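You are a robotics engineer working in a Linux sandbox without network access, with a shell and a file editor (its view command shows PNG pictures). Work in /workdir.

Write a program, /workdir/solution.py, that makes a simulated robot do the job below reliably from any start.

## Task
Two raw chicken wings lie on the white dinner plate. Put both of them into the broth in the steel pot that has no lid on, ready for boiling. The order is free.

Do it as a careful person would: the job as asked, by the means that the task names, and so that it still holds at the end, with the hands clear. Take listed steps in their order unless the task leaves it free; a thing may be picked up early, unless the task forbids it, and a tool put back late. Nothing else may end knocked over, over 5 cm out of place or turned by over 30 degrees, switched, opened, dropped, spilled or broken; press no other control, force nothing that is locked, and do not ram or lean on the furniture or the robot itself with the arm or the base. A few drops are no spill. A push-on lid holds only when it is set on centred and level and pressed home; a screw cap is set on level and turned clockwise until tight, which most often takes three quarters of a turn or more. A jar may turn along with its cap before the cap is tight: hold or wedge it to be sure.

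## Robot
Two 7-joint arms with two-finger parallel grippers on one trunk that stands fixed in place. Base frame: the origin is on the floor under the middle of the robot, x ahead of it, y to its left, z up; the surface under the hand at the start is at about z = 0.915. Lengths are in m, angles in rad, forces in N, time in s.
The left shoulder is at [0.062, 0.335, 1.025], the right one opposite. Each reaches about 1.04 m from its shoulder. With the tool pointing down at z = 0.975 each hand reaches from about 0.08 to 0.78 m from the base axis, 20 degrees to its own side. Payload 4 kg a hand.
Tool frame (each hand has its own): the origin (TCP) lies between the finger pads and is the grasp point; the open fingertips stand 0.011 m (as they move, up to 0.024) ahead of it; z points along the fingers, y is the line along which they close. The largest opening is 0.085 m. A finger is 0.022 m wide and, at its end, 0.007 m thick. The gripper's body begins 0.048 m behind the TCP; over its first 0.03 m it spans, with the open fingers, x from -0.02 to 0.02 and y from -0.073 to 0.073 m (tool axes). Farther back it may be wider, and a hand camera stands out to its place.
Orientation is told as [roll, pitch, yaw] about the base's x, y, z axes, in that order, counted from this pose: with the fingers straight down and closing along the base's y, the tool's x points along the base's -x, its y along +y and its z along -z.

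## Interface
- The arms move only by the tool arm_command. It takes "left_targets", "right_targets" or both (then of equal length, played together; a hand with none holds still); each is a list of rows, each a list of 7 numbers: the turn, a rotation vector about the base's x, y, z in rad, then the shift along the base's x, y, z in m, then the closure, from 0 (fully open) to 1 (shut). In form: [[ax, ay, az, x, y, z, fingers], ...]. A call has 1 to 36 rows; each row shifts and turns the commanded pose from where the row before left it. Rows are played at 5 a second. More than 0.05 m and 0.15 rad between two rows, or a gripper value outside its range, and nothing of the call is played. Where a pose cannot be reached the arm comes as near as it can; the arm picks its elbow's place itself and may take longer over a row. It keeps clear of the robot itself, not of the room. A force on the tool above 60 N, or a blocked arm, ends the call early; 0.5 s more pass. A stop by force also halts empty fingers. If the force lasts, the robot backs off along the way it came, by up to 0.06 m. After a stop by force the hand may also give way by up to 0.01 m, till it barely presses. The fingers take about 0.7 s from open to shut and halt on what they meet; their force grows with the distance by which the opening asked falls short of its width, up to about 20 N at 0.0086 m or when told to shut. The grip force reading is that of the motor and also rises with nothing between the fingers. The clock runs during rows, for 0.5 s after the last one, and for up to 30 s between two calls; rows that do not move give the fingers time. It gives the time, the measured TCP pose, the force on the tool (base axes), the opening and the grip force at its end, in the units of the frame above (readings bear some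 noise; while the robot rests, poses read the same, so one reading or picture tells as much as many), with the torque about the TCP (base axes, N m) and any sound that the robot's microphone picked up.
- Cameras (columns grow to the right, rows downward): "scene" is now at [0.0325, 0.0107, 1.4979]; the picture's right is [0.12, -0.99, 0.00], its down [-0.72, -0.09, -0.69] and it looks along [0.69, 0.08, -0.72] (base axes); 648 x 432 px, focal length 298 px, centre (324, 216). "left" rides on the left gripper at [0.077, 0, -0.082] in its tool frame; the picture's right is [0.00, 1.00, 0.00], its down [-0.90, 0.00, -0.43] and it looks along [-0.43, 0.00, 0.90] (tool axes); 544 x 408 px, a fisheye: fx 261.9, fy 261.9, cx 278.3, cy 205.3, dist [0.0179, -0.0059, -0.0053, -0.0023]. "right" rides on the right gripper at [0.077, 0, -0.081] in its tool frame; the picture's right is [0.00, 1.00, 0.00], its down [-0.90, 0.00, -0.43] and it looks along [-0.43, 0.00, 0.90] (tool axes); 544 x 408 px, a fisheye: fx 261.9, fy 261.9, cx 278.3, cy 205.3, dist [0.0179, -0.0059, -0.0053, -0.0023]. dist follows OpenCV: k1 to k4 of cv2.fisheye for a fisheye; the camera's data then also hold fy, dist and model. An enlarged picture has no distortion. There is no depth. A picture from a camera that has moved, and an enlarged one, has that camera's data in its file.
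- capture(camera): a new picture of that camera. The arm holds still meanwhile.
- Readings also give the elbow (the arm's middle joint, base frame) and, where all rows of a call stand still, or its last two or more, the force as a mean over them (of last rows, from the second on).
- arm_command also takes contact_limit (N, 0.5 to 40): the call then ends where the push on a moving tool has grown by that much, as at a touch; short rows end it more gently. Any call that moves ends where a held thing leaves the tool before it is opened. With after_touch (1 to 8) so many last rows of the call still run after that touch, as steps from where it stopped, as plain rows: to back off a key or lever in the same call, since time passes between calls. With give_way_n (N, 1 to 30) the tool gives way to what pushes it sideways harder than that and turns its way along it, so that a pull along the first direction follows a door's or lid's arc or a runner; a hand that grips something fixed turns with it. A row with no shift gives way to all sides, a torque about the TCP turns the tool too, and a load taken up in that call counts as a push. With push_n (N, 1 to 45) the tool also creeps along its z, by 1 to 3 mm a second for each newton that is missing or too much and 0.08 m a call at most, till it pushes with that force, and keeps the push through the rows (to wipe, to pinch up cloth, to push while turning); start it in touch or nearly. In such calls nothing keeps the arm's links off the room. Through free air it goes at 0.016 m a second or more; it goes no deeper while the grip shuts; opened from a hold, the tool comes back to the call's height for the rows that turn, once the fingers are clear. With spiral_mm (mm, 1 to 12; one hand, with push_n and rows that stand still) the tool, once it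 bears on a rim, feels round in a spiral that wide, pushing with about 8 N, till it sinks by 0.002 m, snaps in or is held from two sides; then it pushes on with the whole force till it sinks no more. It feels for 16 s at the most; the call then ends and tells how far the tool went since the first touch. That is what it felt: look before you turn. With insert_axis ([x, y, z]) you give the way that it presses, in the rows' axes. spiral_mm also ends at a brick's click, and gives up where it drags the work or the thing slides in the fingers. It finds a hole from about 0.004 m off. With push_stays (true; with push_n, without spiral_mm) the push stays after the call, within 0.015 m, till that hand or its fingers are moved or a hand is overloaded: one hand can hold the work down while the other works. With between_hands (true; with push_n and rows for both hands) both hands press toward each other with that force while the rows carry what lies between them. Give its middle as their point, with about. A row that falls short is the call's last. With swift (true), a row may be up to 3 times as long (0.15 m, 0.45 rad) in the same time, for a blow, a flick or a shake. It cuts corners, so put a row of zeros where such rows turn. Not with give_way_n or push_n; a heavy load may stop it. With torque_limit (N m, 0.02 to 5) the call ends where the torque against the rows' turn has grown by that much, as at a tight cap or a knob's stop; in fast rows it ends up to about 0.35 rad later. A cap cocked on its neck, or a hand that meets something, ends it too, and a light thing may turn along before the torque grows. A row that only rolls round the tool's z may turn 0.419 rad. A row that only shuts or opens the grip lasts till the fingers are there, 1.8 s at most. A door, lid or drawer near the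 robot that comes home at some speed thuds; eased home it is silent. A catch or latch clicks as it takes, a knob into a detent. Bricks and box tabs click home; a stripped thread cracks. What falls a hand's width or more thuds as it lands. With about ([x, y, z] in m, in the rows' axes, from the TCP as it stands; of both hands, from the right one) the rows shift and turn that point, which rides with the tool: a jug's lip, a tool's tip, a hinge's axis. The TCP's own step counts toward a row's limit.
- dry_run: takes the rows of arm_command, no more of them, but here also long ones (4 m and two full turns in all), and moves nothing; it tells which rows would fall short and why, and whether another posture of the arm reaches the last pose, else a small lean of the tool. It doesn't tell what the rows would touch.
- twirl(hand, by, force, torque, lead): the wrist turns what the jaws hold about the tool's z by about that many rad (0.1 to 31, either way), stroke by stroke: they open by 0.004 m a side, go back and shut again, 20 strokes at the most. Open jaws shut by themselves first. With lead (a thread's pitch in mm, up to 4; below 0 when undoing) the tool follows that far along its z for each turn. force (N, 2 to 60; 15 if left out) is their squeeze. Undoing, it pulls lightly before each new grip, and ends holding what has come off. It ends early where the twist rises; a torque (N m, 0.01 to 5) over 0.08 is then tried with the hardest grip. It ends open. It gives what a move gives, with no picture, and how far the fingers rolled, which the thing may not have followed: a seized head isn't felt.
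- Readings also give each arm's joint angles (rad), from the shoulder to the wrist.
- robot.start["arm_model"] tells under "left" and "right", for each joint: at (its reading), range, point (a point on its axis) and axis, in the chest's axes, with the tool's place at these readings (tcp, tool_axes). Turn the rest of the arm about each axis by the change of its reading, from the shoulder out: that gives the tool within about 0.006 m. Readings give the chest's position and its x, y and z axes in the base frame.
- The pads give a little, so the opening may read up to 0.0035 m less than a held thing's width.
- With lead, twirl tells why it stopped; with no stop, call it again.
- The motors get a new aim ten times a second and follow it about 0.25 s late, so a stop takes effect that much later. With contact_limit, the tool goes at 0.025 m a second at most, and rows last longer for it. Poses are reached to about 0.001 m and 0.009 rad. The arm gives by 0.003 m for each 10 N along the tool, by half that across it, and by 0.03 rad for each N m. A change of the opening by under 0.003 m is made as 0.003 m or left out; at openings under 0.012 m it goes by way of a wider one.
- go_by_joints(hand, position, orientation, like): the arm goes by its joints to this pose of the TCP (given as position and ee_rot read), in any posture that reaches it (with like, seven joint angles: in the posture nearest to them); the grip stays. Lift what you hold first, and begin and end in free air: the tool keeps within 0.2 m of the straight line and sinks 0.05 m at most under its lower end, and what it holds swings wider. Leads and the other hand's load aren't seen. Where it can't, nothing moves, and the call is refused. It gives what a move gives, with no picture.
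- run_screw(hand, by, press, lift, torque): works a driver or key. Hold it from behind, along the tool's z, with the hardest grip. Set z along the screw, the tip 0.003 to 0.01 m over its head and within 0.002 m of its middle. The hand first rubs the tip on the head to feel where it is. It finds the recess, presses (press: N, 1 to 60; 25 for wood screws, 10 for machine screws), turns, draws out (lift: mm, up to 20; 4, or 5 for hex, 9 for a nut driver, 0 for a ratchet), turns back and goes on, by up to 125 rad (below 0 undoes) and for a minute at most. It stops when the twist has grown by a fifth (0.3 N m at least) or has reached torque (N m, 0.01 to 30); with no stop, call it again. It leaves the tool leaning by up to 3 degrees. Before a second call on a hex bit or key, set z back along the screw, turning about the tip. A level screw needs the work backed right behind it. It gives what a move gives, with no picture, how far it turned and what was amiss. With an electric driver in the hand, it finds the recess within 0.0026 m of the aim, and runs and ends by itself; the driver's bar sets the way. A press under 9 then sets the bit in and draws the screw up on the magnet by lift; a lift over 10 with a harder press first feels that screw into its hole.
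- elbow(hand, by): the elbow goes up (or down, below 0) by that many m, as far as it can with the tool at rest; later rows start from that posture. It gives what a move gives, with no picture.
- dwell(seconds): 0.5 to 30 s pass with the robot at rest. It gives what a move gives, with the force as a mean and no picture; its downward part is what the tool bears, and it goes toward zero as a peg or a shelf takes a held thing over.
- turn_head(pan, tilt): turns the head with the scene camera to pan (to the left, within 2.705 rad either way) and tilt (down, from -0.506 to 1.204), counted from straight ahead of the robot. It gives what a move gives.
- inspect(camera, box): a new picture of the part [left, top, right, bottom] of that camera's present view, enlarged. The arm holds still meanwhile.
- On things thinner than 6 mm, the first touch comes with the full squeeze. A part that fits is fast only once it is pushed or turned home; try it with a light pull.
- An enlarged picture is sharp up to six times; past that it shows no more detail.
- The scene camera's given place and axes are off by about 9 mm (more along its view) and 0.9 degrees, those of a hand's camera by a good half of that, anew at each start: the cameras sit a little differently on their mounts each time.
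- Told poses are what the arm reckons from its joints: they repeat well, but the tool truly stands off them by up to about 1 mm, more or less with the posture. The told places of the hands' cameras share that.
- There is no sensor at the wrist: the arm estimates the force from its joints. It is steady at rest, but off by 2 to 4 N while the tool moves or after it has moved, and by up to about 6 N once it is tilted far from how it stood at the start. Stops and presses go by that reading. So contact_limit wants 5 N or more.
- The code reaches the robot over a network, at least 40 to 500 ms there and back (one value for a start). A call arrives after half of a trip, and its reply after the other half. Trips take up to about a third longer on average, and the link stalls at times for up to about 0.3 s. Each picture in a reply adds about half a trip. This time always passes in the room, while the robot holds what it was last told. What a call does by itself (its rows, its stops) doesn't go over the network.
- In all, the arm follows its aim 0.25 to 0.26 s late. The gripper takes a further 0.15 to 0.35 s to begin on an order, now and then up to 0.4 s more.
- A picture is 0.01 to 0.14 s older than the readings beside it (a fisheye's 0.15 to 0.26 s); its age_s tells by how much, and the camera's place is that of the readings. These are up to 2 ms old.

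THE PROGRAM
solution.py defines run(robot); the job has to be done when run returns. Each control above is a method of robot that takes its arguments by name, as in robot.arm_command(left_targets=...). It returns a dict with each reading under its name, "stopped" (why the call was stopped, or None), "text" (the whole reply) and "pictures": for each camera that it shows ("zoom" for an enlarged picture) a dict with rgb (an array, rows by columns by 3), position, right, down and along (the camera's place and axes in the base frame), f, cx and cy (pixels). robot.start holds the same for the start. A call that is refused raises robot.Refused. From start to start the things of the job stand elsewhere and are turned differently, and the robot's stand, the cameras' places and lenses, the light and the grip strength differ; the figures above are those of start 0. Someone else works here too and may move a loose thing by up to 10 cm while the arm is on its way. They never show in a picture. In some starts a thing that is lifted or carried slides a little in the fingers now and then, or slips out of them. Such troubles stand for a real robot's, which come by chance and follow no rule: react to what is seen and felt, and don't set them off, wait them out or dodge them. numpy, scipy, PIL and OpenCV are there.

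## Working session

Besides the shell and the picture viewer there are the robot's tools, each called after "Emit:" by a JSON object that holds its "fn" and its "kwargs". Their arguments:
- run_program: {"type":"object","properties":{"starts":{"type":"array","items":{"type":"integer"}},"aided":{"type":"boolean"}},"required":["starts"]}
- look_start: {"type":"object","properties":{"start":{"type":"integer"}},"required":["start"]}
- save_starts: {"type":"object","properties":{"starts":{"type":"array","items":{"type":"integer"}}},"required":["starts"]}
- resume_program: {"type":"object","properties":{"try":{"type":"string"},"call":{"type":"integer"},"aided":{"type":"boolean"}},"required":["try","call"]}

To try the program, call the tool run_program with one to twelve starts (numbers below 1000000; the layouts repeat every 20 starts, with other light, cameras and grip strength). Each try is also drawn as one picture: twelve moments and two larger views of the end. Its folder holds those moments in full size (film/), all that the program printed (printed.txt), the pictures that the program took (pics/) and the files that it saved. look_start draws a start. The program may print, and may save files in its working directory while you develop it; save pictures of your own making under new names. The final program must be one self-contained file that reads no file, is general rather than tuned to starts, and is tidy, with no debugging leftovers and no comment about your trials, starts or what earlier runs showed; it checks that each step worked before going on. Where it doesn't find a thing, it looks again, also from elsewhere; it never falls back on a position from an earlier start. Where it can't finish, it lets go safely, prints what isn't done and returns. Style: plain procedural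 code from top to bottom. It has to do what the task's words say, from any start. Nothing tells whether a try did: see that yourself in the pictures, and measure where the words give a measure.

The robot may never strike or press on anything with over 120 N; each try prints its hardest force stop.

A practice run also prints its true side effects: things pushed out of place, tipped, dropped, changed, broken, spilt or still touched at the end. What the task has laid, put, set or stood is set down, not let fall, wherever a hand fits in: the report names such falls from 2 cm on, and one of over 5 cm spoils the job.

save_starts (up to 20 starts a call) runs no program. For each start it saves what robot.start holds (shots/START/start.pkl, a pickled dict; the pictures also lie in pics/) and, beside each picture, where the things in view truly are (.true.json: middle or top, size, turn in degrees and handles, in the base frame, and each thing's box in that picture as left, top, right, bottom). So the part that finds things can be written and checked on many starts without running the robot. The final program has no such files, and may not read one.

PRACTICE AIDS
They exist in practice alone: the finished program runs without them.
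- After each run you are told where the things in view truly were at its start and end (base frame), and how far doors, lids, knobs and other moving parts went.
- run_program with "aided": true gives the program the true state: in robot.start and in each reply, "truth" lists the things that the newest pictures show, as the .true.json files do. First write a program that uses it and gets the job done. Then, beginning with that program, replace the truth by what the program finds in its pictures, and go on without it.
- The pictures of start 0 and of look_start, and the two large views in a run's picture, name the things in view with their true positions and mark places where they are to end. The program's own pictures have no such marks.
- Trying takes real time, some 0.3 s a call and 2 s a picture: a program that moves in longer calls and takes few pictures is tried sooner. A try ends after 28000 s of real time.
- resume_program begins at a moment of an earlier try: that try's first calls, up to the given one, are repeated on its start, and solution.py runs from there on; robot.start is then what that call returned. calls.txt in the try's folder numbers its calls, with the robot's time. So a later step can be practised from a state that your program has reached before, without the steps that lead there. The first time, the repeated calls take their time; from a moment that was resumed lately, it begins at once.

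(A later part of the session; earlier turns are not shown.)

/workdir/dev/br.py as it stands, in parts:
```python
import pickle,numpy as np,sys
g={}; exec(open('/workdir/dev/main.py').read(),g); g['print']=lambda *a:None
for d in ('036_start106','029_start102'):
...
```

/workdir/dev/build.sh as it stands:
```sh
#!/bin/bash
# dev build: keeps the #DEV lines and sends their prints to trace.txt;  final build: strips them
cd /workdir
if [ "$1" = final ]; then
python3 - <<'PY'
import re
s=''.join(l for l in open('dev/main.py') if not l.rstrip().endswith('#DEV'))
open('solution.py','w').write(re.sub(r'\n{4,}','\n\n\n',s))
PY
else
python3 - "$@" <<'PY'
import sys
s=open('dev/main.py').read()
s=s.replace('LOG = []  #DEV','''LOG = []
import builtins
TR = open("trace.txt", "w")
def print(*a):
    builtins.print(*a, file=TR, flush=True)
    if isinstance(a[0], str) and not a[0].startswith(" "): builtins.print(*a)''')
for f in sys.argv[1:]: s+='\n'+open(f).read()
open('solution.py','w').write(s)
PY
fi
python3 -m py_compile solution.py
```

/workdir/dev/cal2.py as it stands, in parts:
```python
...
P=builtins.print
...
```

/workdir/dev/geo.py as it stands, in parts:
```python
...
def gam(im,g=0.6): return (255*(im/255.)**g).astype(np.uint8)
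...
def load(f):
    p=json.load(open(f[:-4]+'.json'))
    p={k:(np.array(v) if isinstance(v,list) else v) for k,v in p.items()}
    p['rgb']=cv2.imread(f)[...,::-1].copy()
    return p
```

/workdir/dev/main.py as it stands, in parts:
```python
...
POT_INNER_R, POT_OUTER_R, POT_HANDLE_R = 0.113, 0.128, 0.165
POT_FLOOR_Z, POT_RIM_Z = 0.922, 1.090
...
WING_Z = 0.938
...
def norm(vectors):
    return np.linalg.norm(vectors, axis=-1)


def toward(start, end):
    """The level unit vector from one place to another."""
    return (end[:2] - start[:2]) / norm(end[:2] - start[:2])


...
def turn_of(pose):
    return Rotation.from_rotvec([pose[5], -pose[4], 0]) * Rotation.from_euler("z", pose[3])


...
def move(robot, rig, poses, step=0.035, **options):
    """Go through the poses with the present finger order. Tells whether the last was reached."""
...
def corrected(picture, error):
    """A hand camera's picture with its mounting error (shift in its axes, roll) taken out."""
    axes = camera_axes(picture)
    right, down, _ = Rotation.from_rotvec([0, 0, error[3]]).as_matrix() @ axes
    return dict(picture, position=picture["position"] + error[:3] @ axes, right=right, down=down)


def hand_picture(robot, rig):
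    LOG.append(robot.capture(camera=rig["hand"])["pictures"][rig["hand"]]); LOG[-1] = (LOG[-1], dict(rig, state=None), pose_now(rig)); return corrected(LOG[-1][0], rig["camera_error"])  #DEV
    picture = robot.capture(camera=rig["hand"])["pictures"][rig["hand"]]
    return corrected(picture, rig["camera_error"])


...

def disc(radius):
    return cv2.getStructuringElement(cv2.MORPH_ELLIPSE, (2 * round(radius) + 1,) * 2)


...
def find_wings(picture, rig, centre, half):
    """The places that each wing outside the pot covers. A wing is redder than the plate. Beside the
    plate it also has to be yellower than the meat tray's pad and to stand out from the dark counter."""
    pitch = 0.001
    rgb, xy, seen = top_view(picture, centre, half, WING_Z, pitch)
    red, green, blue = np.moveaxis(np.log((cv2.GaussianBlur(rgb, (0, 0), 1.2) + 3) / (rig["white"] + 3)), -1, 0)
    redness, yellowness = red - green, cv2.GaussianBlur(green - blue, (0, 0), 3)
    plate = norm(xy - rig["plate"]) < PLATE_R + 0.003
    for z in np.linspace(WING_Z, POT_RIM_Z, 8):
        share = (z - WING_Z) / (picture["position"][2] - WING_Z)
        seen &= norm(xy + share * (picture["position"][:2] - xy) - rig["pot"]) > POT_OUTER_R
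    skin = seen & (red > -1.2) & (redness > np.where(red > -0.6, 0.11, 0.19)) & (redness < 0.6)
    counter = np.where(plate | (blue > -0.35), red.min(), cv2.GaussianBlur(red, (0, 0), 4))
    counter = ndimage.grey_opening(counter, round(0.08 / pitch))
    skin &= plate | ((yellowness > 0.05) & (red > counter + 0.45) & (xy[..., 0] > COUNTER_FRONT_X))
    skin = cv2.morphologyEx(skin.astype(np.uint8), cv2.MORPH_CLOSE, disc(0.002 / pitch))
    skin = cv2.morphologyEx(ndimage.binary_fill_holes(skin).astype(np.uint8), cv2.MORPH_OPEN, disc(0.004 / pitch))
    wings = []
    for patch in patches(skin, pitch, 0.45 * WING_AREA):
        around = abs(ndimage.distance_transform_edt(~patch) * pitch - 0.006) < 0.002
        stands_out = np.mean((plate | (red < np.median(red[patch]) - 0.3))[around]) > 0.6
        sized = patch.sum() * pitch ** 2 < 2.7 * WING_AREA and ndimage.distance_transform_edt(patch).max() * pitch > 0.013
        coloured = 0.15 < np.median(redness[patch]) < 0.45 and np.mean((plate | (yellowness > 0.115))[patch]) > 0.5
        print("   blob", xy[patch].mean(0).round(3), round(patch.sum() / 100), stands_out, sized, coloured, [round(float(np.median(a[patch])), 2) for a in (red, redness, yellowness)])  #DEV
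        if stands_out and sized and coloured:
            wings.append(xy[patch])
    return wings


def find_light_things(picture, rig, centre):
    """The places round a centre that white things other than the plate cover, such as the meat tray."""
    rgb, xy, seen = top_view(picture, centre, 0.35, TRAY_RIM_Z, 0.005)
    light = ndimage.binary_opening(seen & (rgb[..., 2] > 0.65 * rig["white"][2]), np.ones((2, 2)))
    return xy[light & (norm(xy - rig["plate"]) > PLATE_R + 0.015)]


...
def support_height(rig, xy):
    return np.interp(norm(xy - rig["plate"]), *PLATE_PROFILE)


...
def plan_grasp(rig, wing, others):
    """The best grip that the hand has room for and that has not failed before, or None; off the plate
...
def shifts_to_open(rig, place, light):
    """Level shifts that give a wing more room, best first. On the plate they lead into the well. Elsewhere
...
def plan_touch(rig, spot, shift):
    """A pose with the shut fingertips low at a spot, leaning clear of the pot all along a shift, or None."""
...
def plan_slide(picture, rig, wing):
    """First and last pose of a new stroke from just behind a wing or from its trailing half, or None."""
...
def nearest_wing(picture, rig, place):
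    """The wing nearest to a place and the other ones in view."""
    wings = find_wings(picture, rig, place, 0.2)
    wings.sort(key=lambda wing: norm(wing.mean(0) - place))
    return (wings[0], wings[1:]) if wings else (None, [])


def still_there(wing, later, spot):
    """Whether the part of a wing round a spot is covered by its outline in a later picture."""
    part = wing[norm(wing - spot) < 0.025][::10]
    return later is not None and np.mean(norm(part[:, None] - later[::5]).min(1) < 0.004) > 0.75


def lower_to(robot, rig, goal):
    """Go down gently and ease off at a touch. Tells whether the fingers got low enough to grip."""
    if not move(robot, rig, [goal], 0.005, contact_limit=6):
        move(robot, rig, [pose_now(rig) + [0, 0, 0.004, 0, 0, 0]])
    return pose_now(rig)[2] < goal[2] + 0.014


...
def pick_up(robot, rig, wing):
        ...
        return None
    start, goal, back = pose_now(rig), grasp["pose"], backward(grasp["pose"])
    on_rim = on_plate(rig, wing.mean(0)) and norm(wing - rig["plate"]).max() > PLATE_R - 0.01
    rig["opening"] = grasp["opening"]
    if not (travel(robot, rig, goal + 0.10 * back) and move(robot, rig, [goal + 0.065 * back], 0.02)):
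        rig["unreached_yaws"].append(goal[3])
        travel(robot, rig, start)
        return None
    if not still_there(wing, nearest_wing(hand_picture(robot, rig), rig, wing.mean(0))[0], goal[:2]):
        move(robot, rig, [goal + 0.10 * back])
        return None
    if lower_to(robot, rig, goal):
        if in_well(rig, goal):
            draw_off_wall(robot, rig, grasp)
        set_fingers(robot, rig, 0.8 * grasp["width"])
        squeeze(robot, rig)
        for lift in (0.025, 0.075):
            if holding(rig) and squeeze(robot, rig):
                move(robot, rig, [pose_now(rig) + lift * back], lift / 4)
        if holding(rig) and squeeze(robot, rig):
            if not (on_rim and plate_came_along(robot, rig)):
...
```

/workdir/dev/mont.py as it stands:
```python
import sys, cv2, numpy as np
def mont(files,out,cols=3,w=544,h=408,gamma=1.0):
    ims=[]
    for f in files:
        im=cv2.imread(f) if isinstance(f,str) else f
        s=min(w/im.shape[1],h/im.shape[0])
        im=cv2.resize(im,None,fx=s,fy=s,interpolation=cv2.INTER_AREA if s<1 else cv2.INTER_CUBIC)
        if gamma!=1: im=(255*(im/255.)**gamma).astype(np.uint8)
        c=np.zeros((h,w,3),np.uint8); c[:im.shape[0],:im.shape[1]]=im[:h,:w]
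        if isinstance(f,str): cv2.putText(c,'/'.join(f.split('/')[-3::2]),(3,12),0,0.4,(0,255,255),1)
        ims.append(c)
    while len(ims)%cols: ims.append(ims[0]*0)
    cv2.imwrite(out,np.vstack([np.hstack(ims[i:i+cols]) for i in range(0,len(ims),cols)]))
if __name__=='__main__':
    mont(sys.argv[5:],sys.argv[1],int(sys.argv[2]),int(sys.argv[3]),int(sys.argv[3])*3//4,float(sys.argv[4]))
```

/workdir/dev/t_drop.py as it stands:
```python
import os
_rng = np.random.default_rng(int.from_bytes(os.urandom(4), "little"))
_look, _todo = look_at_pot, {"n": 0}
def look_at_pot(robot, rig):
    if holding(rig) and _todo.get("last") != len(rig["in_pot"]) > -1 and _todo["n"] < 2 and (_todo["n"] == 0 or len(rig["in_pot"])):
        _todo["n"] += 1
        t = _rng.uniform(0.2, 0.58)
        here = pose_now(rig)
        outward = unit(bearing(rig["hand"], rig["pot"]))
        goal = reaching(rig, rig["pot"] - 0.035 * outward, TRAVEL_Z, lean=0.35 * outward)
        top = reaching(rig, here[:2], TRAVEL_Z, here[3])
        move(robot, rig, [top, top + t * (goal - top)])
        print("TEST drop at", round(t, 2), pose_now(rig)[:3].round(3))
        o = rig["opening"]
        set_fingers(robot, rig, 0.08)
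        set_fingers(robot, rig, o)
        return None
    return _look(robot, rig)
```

Emit:
{"fn": "run_program", "kwargs": {"starts": [101,102,103,104,105,106,107,108]}}

```text
start 101: the program ran to its end; ended at 225 s after 121 calls; force stops 0; side effects: none; picture: runs/039_start101/film.png
truly, at the start (base frame, m): chicken wing middle [0.414, -0.12, 0.938]; stock pot middle [0.68, 0.033, 1.003], turned -90.0 degrees; chicken wing middle [0.317, -0.122, 0.936]; dinner plate middle [0.36, -0.12, 0.927], turned -90.0 degrees; salt canister lid middle [0.789, 0.327, 1.06], turned -28.0 degrees; trivet middle [0.62, 0.64, 0.924], turned -90.0 degrees; red salt canister middle [0.789, 0.327, 0.989], turned -28.0 degrees
truly, at the end (base frame, m): stock pot middle [0.68, 0.033, 1.003], turned -90.0 degrees; dinner plate middle [0.36, -0.12, 0.927], turned -90.0 degrees; foam meat tray middle [0.623, -0.281, 0.938], turned -97.0 degrees; soaked meat pad middle [0.622, -0.283, 0.922], its own corners [[0.566, -0.141, 0.921], [0.529, -0.397, 0.921], [0.669, -0.42, 0.928], [0.708, -0.168, 0.925]], 100% lying open; salt canister lid middle [0.789, 0.327, 1.06], turned -28.0 degrees
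truly, parts that move: top pantry drawers pan drawer slides from 0 (shut) to 475 (open) mm: 0 at the start, 0 to 0 on the way, 0 at the end; left rear knob turns from 180 (shut) to 0 (open) degrees: 180 at the start, 180 to 180 on the way, 180 at the end; left front knob turns from 180 (shut) to 0 (open) degrees: 180 at the start, 180 to 180 on the way, 180 at the end; middle pantry drawers pan drawer slides from 0 (shut) to 475 (open) mm: 0 at the start, 0 to 0 on the way, 0 at the end; timer start button slides from 0 (shut) to 4 (open) mm: -0 at the start, -0 to -0 on the way, -0 at the end
TEST drop at 0.5 [ 0.489 -0.028  1.199]
TEST drop at 0.38 [0.547 0.116 1.2  ]
Both wings lie in the broth.

start 102: the program ran to its end; ended at 254 s after 193 calls; force stops 0; side effects: wing was dropped, not set down; chicken wing was let fall 24 cm into its place; picture: runs/039_start102/film.png
truly, at the start (base frame, m): chicken wing middle [0.414, -0.07, 0.938]; stock pot middle [0.68, 0.083, 1.003], turned -90.0 degrees; chicken wing middle [0.317, -0.072, 0.936]; dinner plate middle [0.36, -0.07, 0.927], turned -90.0 degrees; salt canister lid middle [0.789, 0.377, 1.06], turned -28.0 degrees; red salt canister middle [0.789, 0.377, 0.989], turned -28.0 degrees
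truly, at the end (base frame, m): stock pot middle [0.68, 0.083, 1.003], turned -90.0 degrees; chicken wing middle [0.467, -0.031, 0.952]; salt canister lid middle [0.789, 0.377, 1.06], turned -28.0 degrees; foam meat tray middle [0.623, -0.231, 0.938], turned -97.0 degrees; soaked meat pad middle [0.622, -0.233, 0.922], its own corners [[0.566, -0.091, 0.921], [0.529, -0.347, 0.921], [0.669, -0.37, 0.928], [0.708, -0.118, 0.925]], 100% lying open; dinner plate middle [0.36, -0.07, 0.927], turned -90.0 degrees
truly, parts that move: top pantry drawers pan drawer slides from 0 (shut) to 475 (open) mm: 0 at the start, 0 to 0 on the way, 0 at the end; left rear knob turns from 180 (shut) to 0 (open) degrees: 180 at the start, 180 to 180 on the way, 180 at the end; left front knob turns from 180 (shut) to 0 (open) degrees: 180 at the start, 180 to 180 on the way, 180 at the end; middle pantry drawers pan drawer slides from 0 (shut) to 475 (open) mm: 0 at the start, 0 to 0 on the way, 0 at the end; timer start button slides from 0 (shut) to 4 (open) mm: -0 at the start, -0 to -0 on the way, -0 at the end
TEST drop at 0.38 [0.449 0.004 1.199]
TEST drop at 0.35 [ 0.463 -0.02   1.2  ]
Not done: only 1 of the two wings could be seen in the broth.

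start 103: the program ran to its end; ended at 195 s after 96 calls; force stops 0; side effects: none; picture: runs/039_start103/film.png
truly, at the start (base frame, m): chicken wing middle [0.414, -0.02, 0.938]; stock pot middle [0.68, 0.133, 1.003], turned -90.0 degrees; chicken wing middle [0.317, -0.022, 0.936]; foam meat tray middle [0.623, -0.181, 0.938], turned -97.0 degrees; soaked meat pad middle [0.622, -0.183, 0.922], its own corners [[0.566, -0.041, 0.921], [0.529, -0.297, 0.921], [0.669, -0.32, 0.928], [0.708, -0.068, 0.925]], 100% lying open; dinner plate middle [0.36, -0.02, 0.927], turned -90.0 degrees; tongs middle [0.656, -0.545, 0.93], turned 0.0 degrees; salt canister lid middle [0.789, 0.427, 1.06], turned -28.0 degrees; top pantry drawers pan drawer middle [0.447, -0.08, 0.782], slid to 0.0 (shut 0.0, open 0.475)
truly, at the end (base frame, m): stock pot middle [0.68, 0.133, 1.003], turned -90.0 degrees; salt canister lid middle [0.789, 0.427, 1.06], turned -28.0 degrees; dinner plate middle [0.36, -0.02, 0.927], turned -90.0 degrees; tongs middle [0.656, -0.545, 0.93], turned 0.0 degrees
truly, parts that move: top pantry drawers pan drawer slides from 0 (shut) to 475 (open) mm: 0 at the start, 0 to 0 on the way, 0 at the end; left rear knob turns from 180 (shut) to 0 (open) degrees: 180 at the start, 180 to 180 on the way, 180 at the end; left front knob turns from 180 (shut) to 0 (open) degrees: 180 at the start, 180 to 180 on the way, 180 at the end; middle pantry drawers pan drawer slides from 0 (shut) to 475 (open) mm: 0 at the start, 0 to 0 on the way, 0 at the end; timer start button slides from 0 (shut) to 4 (open) mm: -0 at the start, -0 to -0 on the way, -0 at the end
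TEST drop at 0.39 [0.45  0.056 1.2  ]
TEST drop at 0.22 [0.428 0.017 1.2  ]
Both wings lie in the broth.

start 104: the program ran to its end; ended at 196 s after 102 calls; force stops 0; side effects: none; picture: runs/039_start104/film.png
truly, at the start (base frame, m): chicken wing middle [0.414, -0.12, 0.938]; stock pot middle [0.68, 0.033, 1.003], turned -90.0 degrees; chicken wing middle [0.317, -0.122, 0.936]; dinner plate middle [0.36, -0.12, 0.927], turned -90.0 degrees; salt canister lid middle [0.789, 0.327, 1.06], turned -28.0 degrees; trivet middle [0.62, 0.64, 0.924], turned -90.0 degrees; red salt canister middle [0.789, 0.327, 0.989], turned -28.0 degrees
truly, at the end (base frame, m): stock pot middle [0.68, 0.033, 1.003], turned -90.0 degrees; dinner plate middle [0.36, -0.12, 0.927], turned -90.0 degrees; foam meat tray middle [0.623, -0.281, 0.938], turned -97.0 degrees; soaked meat pad middle [0.622, -0.283, 0.922], its own corners [[0.566, -0.141, 0.921], [0.529, -0.397, 0.921], [0.669, -0.42, 0.928], [0.708, -0.168, 0.925]], 100% lying open; salt canister lid middle [0.789, 0.327, 1.06], turned -28.0 degrees
truly, parts that move: top pantry drawers pan drawer slides from 0 (shut) to 475 (open) mm: 0 at the start, 0 to 0 on the way, 0 at the end; left rear knob turns from 180 (shut) to 0 (open) degrees: 180 at the start, 180 to 180 on the way, 180 at the end; left front knob turns from 180 (shut) to 0 (open) degrees: 180 at the start, 180 to 180 on the way, 180 at the end; timer start button slides from 0 (shut) to 4 (open) mm: -0 at the start, -0 to -0 on the way, -0 at the end; middle pantry drawers pan drawer slides from 0 (shut) to 475 (open) mm: 0 at the start, 0 to 0 on the way, 0 at the end
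TEST drop at 0.35 [ 0.44  -0.049  1.2  ]
TEST drop at 0.51 [ 0.49 -0.02  1.2 ]
Both wings lie in the broth.

start 105: the program ran to its end; ended at 191 s after 118 calls; force stops 0; side effects: wing was dropped, not set down; chicken wing was let fall 23 cm into its place; picture: runs/039_start105/film.png
truly, at the start (base frame, m): chicken wing middle [0.414, -0.07, 0.938]; stock pot middle [0.68, 0.083, 1.003], turned -90.0 degrees; chicken wing middle [0.317, -0.072, 0.936]; dinner plate middle [0.36, -0.07, 0.927], turned -90.0 degrees; foam meat tray middle [0.623, -0.231, 0.938], turned -97.0 degrees; soaked meat pad middle [0.622, -0.233, 0.922], its own corners [[0.566, -0.091, 0.921], [0.529, -0.347, 0.921], [0.669, -0.37, 0.928], [0.708, -0.118, 0.925]], 100% lying open; top pantry drawers pan drawer middle [0.447, -0.13, 0.782], slid to 0.0 (shut 0.0, open 0.475); tongs middle [0.656, -0.595, 0.93], turned 0.0 degrees
truly, at the end (base frame, m): stock pot middle [0.68, 0.083, 1.003], turned -90.0 degrees; chicken wing middle [0.564, 0.01, 0.939]; salt canister lid middle [0.789, 0.377, 1.06], turned -28.0 degrees; foam meat tray middle [0.623, -0.231, 0.938], turned -97.0 degrees; soaked meat pad middle [0.622, -0.233, 0.922], its own corners [[0.566, -0.091, 0.921], [0.529, -0.347, 0.921], [0.669, -0.37, 0.928], [0.708, -0.118, 0.925]], 100% lying open; dinner plate middle [0.359, -0.07, 0.927], turned -91.0 degrees
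truly, parts that move: top pantry drawers pan drawer slides from 0 (shut) to 475 (open) mm: 0 at the start, 0 to 0 on the way, 0 at the end; left rear knob turns from 180 (shut) to 0 (open) degrees: 180 at the start, 180 to 180 on the way, 180 at the end; left front knob turns from 180 (shut) to 0 (open) degrees: 180 at the start, 180 to 180 on the way, 180 at the end; middle pantry drawers pan drawer slides from 0 (shut) to 475 (open) mm: 0 at the start, 0 to 0 on the way, 0 at the end; timer start button slides from 0 (shut) to 4 (open) mm: -0 at the start, -0 to -0 on the way, -0 at the end
TEST drop at 0.57 [0.51  0.031 1.201]
Not done: only 1 of the two wings could be seen in the broth.

start 106: the program ran to its end; ended at 184 s after 101 calls; force stops 0; side effects: none; picture: runs/039_start106/film.png
truly, at the start (base frame, m): chicken wing middle [0.414, -0.02, 0.938]; stock pot middle [0.68, 0.133, 1.003], turned -90.0 degrees; chicken wing middle [0.317, -0.022, 0.936]; foam meat tray middle [0.623, -0.181, 0.938], turned -97.0 degrees; soaked meat pad middle [0.622, -0.183, 0.922], its own corners [[0.566, -0.041, 0.921], [0.529, -0.297, 0.921], [0.669, -0.32, 0.928], [0.708, -0.068, 0.925]], 100% lying open; dinner plate middle [0.36, -0.02, 0.927], turned -90.0 degrees; tongs middle [0.656, -0.545, 0.93], turned 0.0 degrees; salt canister lid middle [0.789, 0.427, 1.06], turned -28.0 degrees; top pantry drawers pan drawer middle [0.447, -0.08, 0.782], slid to 0.0 (shut 0.0, open 0.475)
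truly, at the end (base frame, m): stock pot middle [0.68, 0.133, 1.003], turned -90.0 degrees; salt canister lid middle [0.789, 0.427, 1.06], turned -28.0 degrees; dinner plate middle [0.36, -0.02, 0.927], turned -90.0 degrees; tongs middle [0.656, -0.545, 0.93], turned 0.0 degrees
truly, parts that move: top pantry drawers pan drawer slides from 0 (shut) to 475 (open) mm: 0 at the start, 0 to 0 on the way, 0 at the end; left rear knob turns from 180 (shut) to 0 (open) degrees: 180 at the start, 180 to 180 on the way, 180 at the end; left front knob turns from 180 (shut) to 0 (open) degrees: 180 at the start, 180 to 180 on the way, 180 at the end; middle pantry drawers pan drawer slides from 0 (shut) to 475 (open) mm: 0 at the start, 0 to 0 on the way, 0 at the end; timer start button slides from 0 (shut) to 4 (open) mm: -0 at the start, -0 to -0 on the way, -0 at the end
TEST drop at 0.32 [0.429 0.045 1.2  ]
TEST drop at 0.46 [0.513 0.053 1.2  ]
Both wings lie in the broth.

start 107: the program ran to its end; ended at 256 s after 185 calls; force stops 0; side effects: wing was dropped, not set down; chicken wing was let fall 23 cm into its place; picture: runs/039_start107/film.png
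truly, at the start (base frame, m): chicken wing middle [0.414, -0.12, 0.938]; stock pot middle [0.68, 0.033, 1.003], turned -90.0 degrees; chicken wing middle [0.317, -0.122, 0.936]; salt canister lid middle [0.789, 0.327, 1.06], turned -28.0 degrees; red salt canister middle [0.789, 0.327, 0.989], turned -28.0 degrees; dinner plate middle [0.36, -0.12, 0.927], turned -90.0 degrees; trivet middle [0.62, 0.64, 0.924], turned -90.0 degrees; blue ceramic salt pig middle [0.895, 0.341, 0.996], turned -90.0 degrees
truly, at the end (base frame, m): chicken wing middle [0.667, -0.004, 0.938]; stock pot middle [0.68, 0.033, 1.003], turned -90.0 degrees; chicken wing middle [0.579, -0.069, 0.939]; dinner plate middle [0.36, -0.12, 0.927], turned -90.0 degrees; foam meat tray middle [0.623, -0.281, 0.938], turned -97.0 degrees; soaked meat pad middle [0.622, -0.283, 0.922], its own corners [[0.566, -0.141, 0.921], [0.529, -0.397, 0.921], [0.669, -0.42, 0.928], [0.708, -0.168, 0.925]], 100% lying open; salt canister lid middle [0.789, 0.327, 1.06], turned -28.0 degrees
truly, parts that move: top pantry drawers pan drawer slides from 0 (shut) to 475 (open) mm: 0 at the start, 0 to 0 on the way, 0 at the end; left rear knob turns from 180 (shut) to 0 (open) degrees: 180 at the start, 180 to 180 on the way, 180 at the end; left front knob turns from 180 (shut) to 0 (open) degrees: 180 at the start, 180 to 180 on the way, 180 at the end; middle pantry drawers pan drawer slides from 0 (shut) to 475 (open) mm: 0 at the start, 0 to 0 on the way, 0 at the end; timer start button slides from 0 (shut) to 4 (open) mm: -0 at the start, -0 to -0 on the way, -0 at the end
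TEST drop at 0.47 [ 0.48  -0.027  1.199]
Not done: only 1 of the two wings could be seen in the broth.

start 108: the program ran to its end; ended at 249 s after 118 calls; force stops 0; side effects: none; picture: runs/039_start108/film.png
truly, at the start (base frame, m): chicken wing middle [0.414, -0.07, 0.938]; stock pot middle [0.68, 0.083, 1.003], turned -90.0 degrees; chicken wing middle [0.317, -0.072, 0.936]; dinner plate middle [0.36, -0.07, 0.927], turned -90.0 degrees; foam meat tray middle [0.623, -0.231, 0.938], turned -97.0 degrees; soaked meat pad middle [0.622, -0.233, 0.922], its own corners [[0.566, -0.091, 0.921], [0.529, -0.347, 0.921], [0.669, -0.37, 0.928], [0.708, -0.118, 0.925]], 100% lying open; top pantry drawers pan drawer middle [0.447, -0.13, 0.782], slid to 0.0 (shut 0.0, open 0.475); salt canister lid middle [0.789, 0.377, 1.06], turned -28.0 degrees; tongs middle [0.656, -0.595, 0.93], turned 0.0 degrees; red salt canister middle [0.789, 0.377, 0.989], turned -28.0 degrees
truly, at the end (base frame, m): stock pot middle [0.68, 0.083, 1.003], turned -90.0 degrees; salt canister lid middle [0.789, 0.377, 1.06], turned -28.0 degrees; foam meat tray middle [0.623, -0.231, 0.938], turned -97.0 degrees; soaked meat pad middle [0.622, -0.233, 0.922], its own corners [[0.566, -0.091, 0.921], [0.529, -0.347, 0.921], [0.669, -0.37, 0.928], [0.708, -0.118, 0.925]], 100% lying open; dinner plate middle [0.36, -0.07, 0.927], turned -90.0 degrees
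truly, parts that move: top pantry drawers pan drawer slides from 0 (shut) to 475 (open) mm: 0 at the start, 0 to 0 on the way, 0 at the end; left rear knob turns from 180 (shut) to 0 (open) degrees: 180 at the start, 180 to 180 on the way, 180 at the end; left front knob turns from 180 (shut) to 0 (open) degrees: 180 at the start, 180 to 180 on the way, 180 at the end; middle pantry drawers pan drawer slides from 0 (shut) to 475 (open) mm: 0 at the start, 0 to 0 on the way, 0 at the end; timer start button slides from 0 (shut) to 4 (open) mm: -0 at the start, -0 to -0 on the way, -0 at the end
TEST drop at 0.25 [ 0.407 -0.019  1.2  ]
TEST drop at 0.27 [ 0.429 -0.029  1.199]
Both wings lie in the broth.
```

```bash
cd /workdir && for s in 102 105 107; do echo "== $s"; grep -n "TEST\|thud\|in pot\|grasp\|slide\|set down\|out of reach\|joints\|left the" runs/039_start$s/trace.txt | cut -c1-150; done
```

```text
== 102
12:   in pot []
17:   grasp 8.96 [ 0.327 -0.051  0.946  1.571  0.     0.   ] 0.043 0.054
22:   grasp 9.34 [ 0.325 -0.053  0.946  1.571  0.     0.   ] 0.042 0.0545
33:TEST drop at 0.38 [0.449 0.004 1.199]
34:46.6 fingers [ 0.449  0.004  1.199  2.026  0.13  -0.043] [-0.2, -0.1, -0.8] 0.08 0.0799 0.1  [('heard', 'thud')]
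38:   in pot []
42:   grasp 9.26 [ 0.406 -0.055  0.953  1.92   0.     0.   ] 0.057 0.073
46:   grasp 9.43 [ 0.406 -0.055  0.953  1.92   0.     0.   ] 0.057 0.073
64:   set down [0.012 0.032] 0.0 0.28 gap 0.009 hand 0.016 wall 0.012
73:   in pot [(array([0.707, 0.112]), 39)]
77:   grasp 9.34 [0.415 0.029 0.964 1.92  0.    0.   ] 0.047 0.0585
81:   grasp 8.86 [0.413 0.029 0.963 1.396 0.    0.   ] 0.057 0.073
101:   grasp 9.03 [ 0.361 -0.077  0.946  1.658  0.     0.   ] 0.042 0.053
105:   grasp 9.43 [ 0.362 -0.083  0.946  1.571  0.     0.   ] 0.042 0.0535
115:TEST drop at 0.35 [ 0.463 -0.02   1.2  ]
116:151.0 fingers [ 0.463 -0.021  1.2    1.989  0.142 -0.078] [-0.4, -0.4, -1.0] 0.08 0.0799 0.0  [('heard', 'thud')]
120:   in pot [(array([0.707, 0.113]), 38)]
127:   grasp 8.64 [ 0.466  0.006  0.964  2.269  0.257 -0.306] 0.051 0.066
138:   grasp 8.65 [ 0.464  0.007  0.964  2.356  0.283 -0.283] 0.051 0.065
149:   grasp 8.79 [ 0.465  0.006  0.964  2.269  0.257 -0.306] 0.05 0.0655
160:   grasp 8.54 [ 0.465  0.006  0.964  2.269  0.257 -0.306] 0.053 0.0675
171:   grasp 8.46 [ 0.465  0.006  0.964  2.356  0.283 -0.283] 0.052 0.0655
182:   grasp 8.53 [ 0.465  0.006  0.964  2.269  0.257 -0.306] 0.053 0.067
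193:   grasp 8.59 [ 0.465  0.005  0.964  2.269  0.257 -0.306] 0.05 0.065
204:   grasp 8.52 [ 0.466  0.006  0.964  2.269  0.257 -0.306] 0.053 0.067
215:   grasp 8.29 [ 0.466  0.006  0.964  2.269  0.257 -0.306] 0.054 0.0675
226:   grasp 8.84 [ 0.466  0.006  0.964  2.269  0.257 -0.306] 0.05 0.065
237:   grasp 8.5 [ 0.465  0.006  0.964  2.269  0.257 -0.306] 0.053 0.067
248:   grasp 8.22 [ 0.465  0.008  0.964  2.356  0.283 -0.283] 0.053 0.066
== 105
9:   in pot []
14:   grasp 8.86 [ 0.323 -0.047  0.946  1.571  0.     0.   ] 0.043 0.054
19:   grasp 9.47 [ 0.326 -0.053  0.946  1.571  0.     0.   ] 0.042 0.054
31:TEST drop at 0.57 [0.51  0.031 1.201]
32:51.0 fingers [ 0.511  0.031  1.2    2.256  0.202 -0.083] [0.8, 0.5, 1.1] 0.08 0.0805 0.1  [('heard', 'thud')]
36:   in pot []
41:   grasp 10.85 [ 0.411 -0.067  0.954  1.571  0.     0.   ] 0.055 0.071
46:   grasp 10.69 [ 0.412 -0.067  0.953  1.571  0.     0.   ] 0.056 0.072
62:   set down [-0.012 -0.032] 0.0 -0.28 gap 0.008 hand 0.016 wall 0.037
71:   in pot [(array([0.662, 0.046]), 39)]
== 107
9:   in pot []
14:   grasp 8.67 [ 0.327 -0.098  0.946  1.309  0.     0.   ] 0.048 0.061
19:   grasp 9.0 [ 0.326 -0.097  0.948  1.571  0.     0.   ] 0.042 0.0545
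30:TEST drop at 0.47 [ 0.48  -0.027  1.199]
31:47.8 fingers [ 0.479 -0.027  1.2    2.101  0.204 -0.114] [-1.6, 0.0, -1.1] 0.08 0.0799 0.0  [('heard', 'thud')]
35:   in pot []
39:   grasp 10.83 [ 0.414 -0.117  0.954  1.571  0.     0.   ] 0.055 0.071
44:   grasp 10.86 [ 0.414 -0.116  0.953  1.571  0.     0.   ] 0.056 0.072
60:   set down [-0.016 -0.032] 0.35 -0.28 gap 0.01 hand 0.017 wall 0.032
69:   in pot [(array([ 0.657, -0.002]), 48)]
89:   in pot [(array([ 0.662, -0.001]), 45)]
102:   in pot [(array([ 0.66 , -0.003]), 46)]
117:   in pot [(array([ 0.663, -0.001]), 43)]
129:   in pot [(array([ 0.658, -0.004]), 47)]
142:   in pot [(array([ 0.66 , -0.003]), 45)]
155:   in pot [(array([ 0.658, -0.004]), 47)]
176:   in pot [(array([ 0.663, -0.   ]), 43)]
188:   in pot [(array([ 0.656, -0.005]), 48)]
201:   in pot [(array([ 0.662, -0.001]), 43)]
214:   in pot [(array([ 0.661, -0.001]), 43)]
226:   in pot [(array([ 0.659, -0.004]), 47)]
```

```bash
cd /workdir && sed -n 120,150p runs/039_start102/trace.txt | cut -c1-170; echo; sed -n 71,95p runs/039_start105/trace.txt | cut -c1-150; echo; sed -n 69,104p runs/039_start107/trace.txt | cut -c1-150
python3 - <<'E'
import pickle,sys,numpy as np,cv2
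sys.path.insert(0,'dev')
from mont import mont
from geo import gam
ims=[]
for d,idx in (('039_start102',(-3,-2,-1)),('039_start105',(-3,-2,-1)),('039_start107',(-3,-2,-1))):
    L=pickle.load(open(f'runs/{d}/log.pkl','rb'))
    for i in idx:
        im=gam(L[i][0]['rgb'][...,::-1].copy(),0.7); cv2.putText(im,f'{d[-3:]} {i} {L[i][2].round(2)}',(3,14),0,0.5,(0,255,255),1); ims.append(im)
mont(ims,'dev/o.png',3,544,408)
E
```

```text
   in pot [(array([0.707, 0.113]), 38)]
157.8 move [ 0.335 -0.038  1.15   2.215  0.003  0.002] [-0.9, -0.4, -0.8] 0.085 0.0853 0.1  
   plate ring 0.82 [ 0.358 -0.07 ] [250. 206. 158.]
   blob [ 0.459 -0.029] 55 True True True [-0.15, 0.22, 0.17]
159.4 move [ 0.361 -0.077  1.1    2.209  0.304  0.155] [0.1, -0.3, -1.0] 0.085 0.0853 0.1  
   plate ring 0.74 [ 0.36 -0.07] [219. 180. 138.]
   blob [ 0.463 -0.025] 60 True True True [-0.28, 0.22, 0.17]
   grasp 8.64 [ 0.466  0.006  0.964  2.269  0.257 -0.306] 0.051 0.066
161.4 move [ 0.441  0.035  1.056  2.264  0.267 -0.308] [-1.3, 0.4, -1.9] 0.066 0.0663 0.0  
162.5 move [ 0.45   0.025  1.025  2.27   0.248 -0.305] [-1.3, 0.8, -1.0] 0.066 0.0663 0.1  
   blob [ 0.457 -0.033] 51 True True True [-0.28, 0.23, 0.16]
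163.7 move [ 0.44   0.036  1.055  2.274  0.262 -0.305] [0.4, 1.5, -1.2] 0.066 0.0663 0.1  
165.4 move [ 0.337 -0.038  1.15   2.217  0.001  0.003] [-0.1, 0.6, 0.7] 0.085 0.0853 0.1  
   plate ring 0.83 [ 0.358 -0.07 ] [233. 191. 147.]
   blob [ 0.459 -0.029] 55 True True True [-0.14, 0.22, 0.17]
167.0 move [ 0.36  -0.078  1.101  2.202  0.311  0.153] [-0.6, 1.3, 0.2] 0.085 0.0853 0.1  
   plate ring 0.74 [ 0.36 -0.07] [223. 183. 140.]
   blob [ 0.463 -0.025] 60 True True True [-0.2, 0.22, 0.17]
   grasp 8.65 [ 0.464  0.007  0.964  2.356  0.283 -0.283] 0.051 0.065
169.2 move [ 0.435  0.034  1.056  2.357  0.289 -0.281] [-1.1, 0.0, -0.8] 0.065 0.0653 0.1  
170.3 move [ 0.446  0.024  1.024  2.349  0.282 -0.29 ] [-1.0, 0.9, -0.5] 0.065 0.0653 0.1  
   blob [ 0.458 -0.033] 51 True True True [-0.24, 0.22, 0.16]
171.9 move [ 0.436  0.035  1.056  2.357  0.284 -0.279] [-1.1, 1.1, -1.4] 0.065 0.0653 0.1  
173.6 move [ 0.336 -0.038  1.15   2.22  -0.001 -0.002] [-1.1, 1.6, -0.4] 0.085 0.0853 0.1  
   plate ring 0.81 [ 0.36 -0.07] [240. 198. 152.]
   blob [ 0.46  -0.029] 56 True True True [-0.14, 0.22, 0.17]
175.2 move [ 0.362 -0.078  1.101  2.208  0.31   0.162] [0.1, -1.1, 0.3] 0.085 0.0853 0.0  
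   plate ring 0.74 [ 0.36 -0.07] [215. 177. 135.]
   blob [ 0.462 -0.025] 59 True True True [-0.27, 0.22, 0.18]
   grasp 8.79 [ 0.465  0.006  0.964  2.269  0.257 -0.306] 0.05 0.0655
177.5 move [ 0.439  0.036  1.056  2.271  0.259 -0.307] [-0.8, 1.2, -0.4] 0.0655 0.0653 0.0  

   in pot [(array([0.662, 0.046]), 39)]
106.1 move [ 0.336 -0.035  1.149  2.215 -0.005  0.007] [0.6, 1.8, 1.3] 0.085 0.0848 0.0  
   plate ring 0.91 [ 0.358 -0.069] [177. 143. 111.]
   blob [0.545 0.019] 18 True True True [-0.41, 0.27, 0.16]
108.2 move [ 0.447 -0.028  1.1    2.393  0.31   0.141] [-0.2, 0.5, 0.6] 0.085 0.0853 0.1  
   plate ring 0.76 [ 0.358 -0.069] [171. 138. 107.]
   blob [0.556 0.012] 27 True True True [-0.54, 0.26, 0.15]
111.1 move [ 0.334 -0.037  1.15   2.218  0.009  0.002] [0.8, 0.7, 1.1] 0.085 0.0848 0.1  
   plate ring 0.93 [ 0.358 -0.067] [178. 143. 111.]
   blob [0.545 0.019] 19 True True True [-0.42, 0.27, 0.15]
113.1 move [ 0.445 -0.027  1.1    2.39   0.309  0.149] [-0.3, 1.0, 0.8] 0.085 0.0853 0.0  
   plate ring 0.77 [ 0.358 -0.069] [164. 132. 102.]
   blob [0.555 0.012] 26 True True True [-0.57, 0.26, 0.15]
116.0 move [ 0.334 -0.037  1.151  2.217  0.01   0.001] [-0.1, 1.0, 0.8] 0.085 0.0848 0.1  
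   plate ring 0.94 [ 0.358 -0.069] [146. 118.  91.]
   blob [0.545 0.018] 19 True True True [-0.43, 0.28, 0.17]
118.0 move [ 0.446 -0.03   1.099  2.384  0.305  0.147] [1.0, 1.1, 0.6] 0.085 0.0848 0.0  
   plate ring 0.78 [ 0.358 -0.069] [163. 131. 101.]
   blob [0.556 0.01 ] 29 True True True [-0.4, 0.25, 0.15]
121.1 move [ 0.334 -0.037  1.15   2.213  0.013 -0.001] [2.1, 1.3, 1.6] 0.085 0.0848 0.0  
   plate ring 0.94 [ 0.358 -0.069] [144. 116.  89.]
   blob [0.545 0.019] 19 True True True [-0.42, 0.28, 0.17]
123.1 move [ 0.446 -0.028  1.099  2.395  0.306  0.145] [1.2, 0.3, 0.9] 0.085 0.0853 0.1  
   plate ring 0.75 [ 0.358 -0.071] [164. 132. 102.]
   blob [0.557 0.011] 28 True True True [-0.38, 0.25, 0.14]

   in pot [(array([ 0.657, -0.002]), 48)]
99.2 move [ 0.339 -0.086  1.15   2.161  0.002  0.003] [-0.9, 0.8, 0.6] 0.085 0.0853 0.0  
   plate ring 0.9 [ 0.358 -0.118] [203. 176. 142.]
101.1 move [ 0.491 -0.017  1.2    2.468  0.123 -0.102] [-0.5, 0.0, 1.0] 0.085 0.0853 0.0  
   blob [ 0.583 -0.07 ] 29 True True True [-0.27, 0.29, 0.24]
   blob [ 0.611 -0.214] 60 False True False [-0.04, 0.29, 0.06]
103.7 move [ 0.507 -0.149  1.1    2.32   0.406  0.078] [-1.9, -0.1, -0.4] 0.085 0.0853 0.0  
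   plate ring 0.56 [ 0.362 -0.118] [193. 166. 133.]
106.8 move [ 0.34  -0.085  1.15   2.162  0.004 -0.002] [-0.8, 1.7, 0.0] 0.085 0.0853 0.2  
   plate ring 0.88 [ 0.36  -0.118] [208. 181. 146.]
108.7 move [ 0.491 -0.016  1.2    2.464  0.115 -0.101] [-0.7, 0.6, 0.3] 0.085 0.0853 0.0  
   blob [ 0.576 -0.066] 22 False True True [-0.3, 0.29, 0.26]
   blob [ 0.611 -0.213] 62 False True False [-0.08, 0.29, 0.06]
110.7 move [ 0.422  0.114  1.2    2.609  0.004 -0.003] [-0.7, 1.7, 0.2] 0.085 0.0853 0.0  
113.4 move [ 0.556 -0.151  1.2    2.373  0.375 -0.35 ] [-2.6, 0.4, 1.2] 0.085 0.0853 0.0  
   blob [ 0.577 -0.066] 19 False True True [-0.27, 0.29, 0.24]
   blob [ 0.607 -0.265] 56 False True False [-0.01, 0.29, 0.06]
   blob [ 0.672 -0.382] 27 False True False [-0.12, 0.13, 0.07]
116.1 move [ 0.652  0.051  1.2    2.698  0.393 -0.189] [-1.8, 0.6, 0.0] 0.085 0.0853 0.1  
   pot ring 0.49 [0.684 0.034] 0.15
   in pot [(array([ 0.662, -0.001]), 45)]
119.1 move [ 0.338 -0.085  1.15   2.163 -0.003  0.001] [-0.5, 1.1, -1.2] 0.085 0.0853 0.0  
   plate ring 0.86 [ 0.362 -0.118] [211. 184. 148.]
121.3 move [ 0.493 -0.017  1.2    2.466  0.127 -0.099] [-2.1, 1.0, -0.5] 0.085 0.0853 0.0  
   blob [ 0.576 -0.066] 23 False True True [-0.26, 0.29, 0.26]
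   blob [ 0.609 -0.217] 55 False True False [-0.03, 0.3, 0.06]
123.4 move [ 0.423  0.115  1.2    2.607  0.003 -0.004] [-1.3, 0.3, -0.1] 0.085 0.0853 0.1  
126.1 move [ 0.558 -0.15   1.2    2.371  0.364 -0.356] [-1.4, 1.1, 0.4] 0.085 0.0853 0.0  
   blob [ 0.577 -0.065] 19 False True True [-0.24, 0.28, 0.24]
   blob [ 0.611 -0.312] 19 False True False [-0.01, 0.31, 0.06]
   blob [ 0.67  -0.385] 22 False True False [-0.09, 0.14, 0.07]
128.5 move [ 0.652  0.05   1.2    2.702  0.392 -0.184] [-2.9, 0.1, -0.3] 0.085 0.0853 0.0  
   pot ring 0.48 [0.684 0.033] 0.15
   in pot [(array([ 0.66 , -0.003]), 46)]
131.6 move [ 0.338 -0.086  1.15   2.161  0.002 -0.002] [-0.9, 0.8, -0.2] 0.085 0.0853 0.1  
   plate ring 0.91 [ 0.36  -0.118] [188. 164. 132.]
```

View /workdir/dev/o.png

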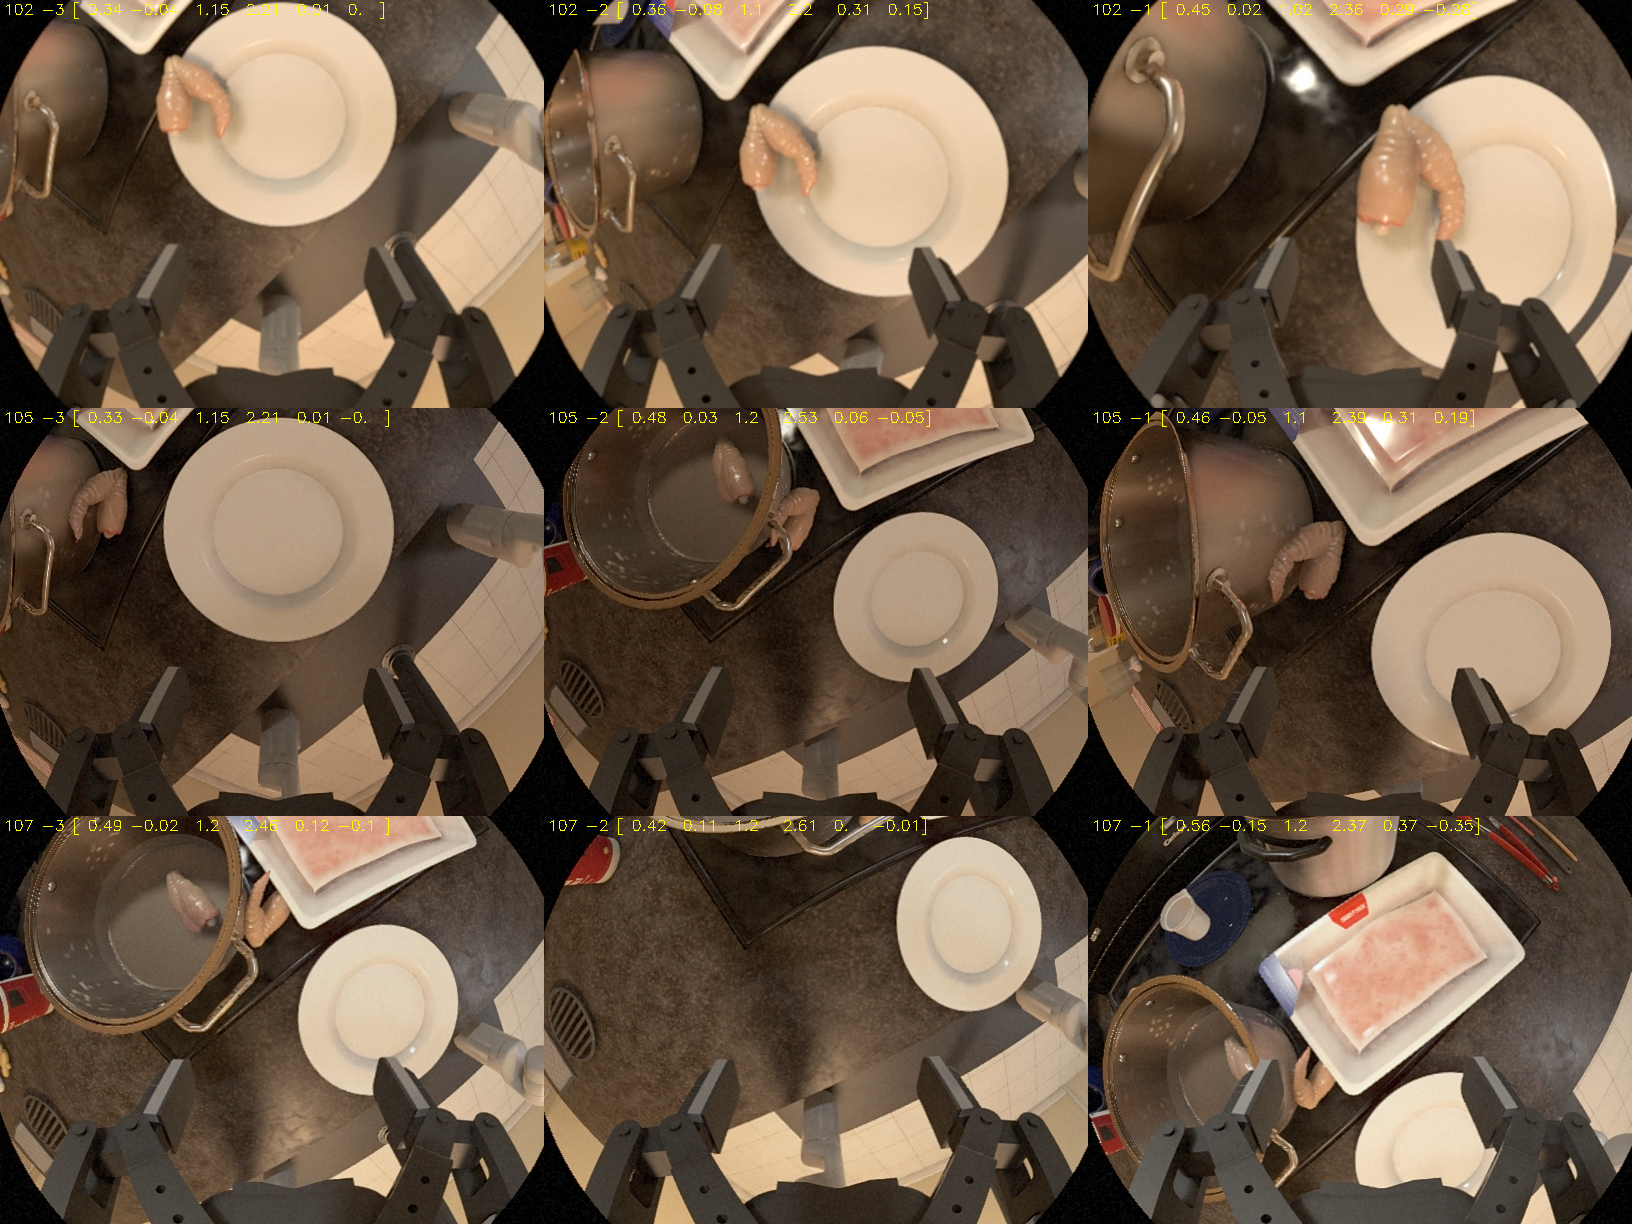

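```bash
cd /workdir && python3 - <<'E'
p='dev/main.py'
s=open(p).read()
def rep(a,b):
    global s
    assert s.count(a)==1,(a,s.count(a))
    s=s.replace(a,b)
rep('''            wings.append(xy[patch])
''','''            height = max(WING_Z, np.median(support_height(rig, xy[patch])) + 0.015)
            wings.append(raised(picture, xy[patch], height))
''')
rep('''    for z in np.linspace(WING_Z, POT_RIM_Z, 8):
        share = (z - WING_Z) / (picture["position"][2] - WING_Z)
        seen &= norm(xy + share * (picture["position"][:2] - xy) - rig["pot"]) > POT_OUTER_R
''','''    for z in np.linspace(WING_Z, POT_RIM_Z, 8):
        seen &= norm(raised(picture, xy, z) - rig["pot"]) > POT_OUTER_R
''')
rep('''def disc(radius):''','''def raised(picture, xy, z):
    """Where the lines of sight to places at the wings' usual height pass another height."""
    camera = picture["position"]
    return xy + (camera[:2] - xy) * (z - WING_Z) / (camera[2] - WING_Z)


def disc(radius):''')
rep('''wing.mean(0))[0], goal[:2]):
        move(robot, rig, [goal + 0.10 * back])
        return None
    if lower_to(robot, rig, goal):
''','''wing.mean(0))[0], goal[:2]):
        move(robot, rig, [goal + 0.10 * back])
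        return None
    if lower_to(robot, rig, goal):
''')
rep('''    if not still_there(wing, nearest_wing(hand_picture(robot, rig), rig, wing.mean(0))[0], goal[:2]):
        move(robot, rig, [goal + 0.10 * back])
        return None
    if lower_to(robot, rig, goal):
''','''    later, _ = nearest_wing(hand_picture(robot, rig), rig, wing.mean(0))
    if still_there(wing, later, goal[:2]) and lower_to(robot, rig, goal):
''')
open(p,'w').write(s)
E
python3 - <<'E'
import pickle,numpy as np
g={}; exec(open('/workdir/dev/main.py').read(),g); P=print; g['print']=lambda *a:None
globals().update({k:v for k,v in g.items() if k!='print' and not k.startswith('__')})
L=pickle.load(open('/workdir/runs/039_start102/log.pkl','rb'))
W=[]
for p,rig,pose in L[-3:]:
    w=find_wings(corrected(p,rig['camera_error']),rig,rig['plate'],0.2)[0]; W.append(w); P(pose.round(2),w.mean(0).round(4))
rig=dict(rig,failed_grips=[],state={'left_position':L[-2][2][:3],'left_ee_rot':turn_of(L[-2][2]).as_euler('xyz')})
gr=plan_grasp(rig,W[1],[]); P(gr['pose'].round(3),gr['merit'],still_there(W[1],W[2],gr['pose'][:2]))
L=pickle.load(open('/workdir/runs/039_start105/log.pkl','rb'))
for p,rig,pose in L[-6:]:
    if abs(pose[2]-1.1)>0.01: continue
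    p=corrected(p,rig['camera_error']); rig=dict(rig,strokes=[])
    ws=find_wings(p,rig,np.array([0.55,0.]),0.2)
    if not ws: P('none'); continue
    w=ws[0]; d=norm(w-rig['pot']); P(w.mean(0).round(3),len(w),d.min().round(3),d.max().round(3),plan_slide(p,rig,w))
    light=KDTree(find_light_things(p,rig,w.mean(0)))
    for level in shifts_to_open(rig,w.mean(0),light):
        way=level/norm(level); spots=np.r_[w,w-0.012*way]; along,across=((spots-w.mean(0))@[way,way[::-1]*[1,-1]]).T
        ok=(along<-0.005)&(abs(across)<0.02); P('  ',way.round(2),'farthest usable',norm(spots-rig['pot'])[ok].max().round(3), 'touch', [plan_touch(rig,spots[ok][norm(spots-rig['pot'])[ok].argmax()],np.r_[level,0,0,0,0])])
    for r in (0.145,0.15,0.155,0.16): P(r, plan_touch(rig,rig['pot']+r*toward(rig['pot'],w.mean(0)),np.zeros(6)))
    break
E
```

```text
[ 0.34 -0.04  1.15  2.21  0.01  0.  ] [ 0.4553 -0.0323]
[ 0.36 -0.08  1.1   2.2   0.31  0.15] [ 0.4604 -0.0292]
[ 0.45  0.02  1.02  2.36  0.29 -0.28] [ 0.4592 -0.0303]
[ 0.471 -0.012  0.965  1.658  0.183  0.081] 9.39399776178328 True
[0.555 0.011] 2552 0.128 0.164 None
   [-0.71  0.71] farthest usable 0.162 touch [None]
   [-0.87  0.5 ] farthest usable 0.159 touch [None]
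   [-0.5   0.87] farthest usable 0.166 touch [None]
   [-0.97  0.26] farthest usable 0.155 touch [None]
   [-0.5  -0.87] farthest usable 0.151 touch [None]
   [-0.26  0.97] farthest usable 0.169 touch [None]
0.145 None
0.15 None
0.155 None
0.16 None
```

```bash
cd /workdir && dev/build.sh dev/t_drop.py
```

```text
(no output)
```

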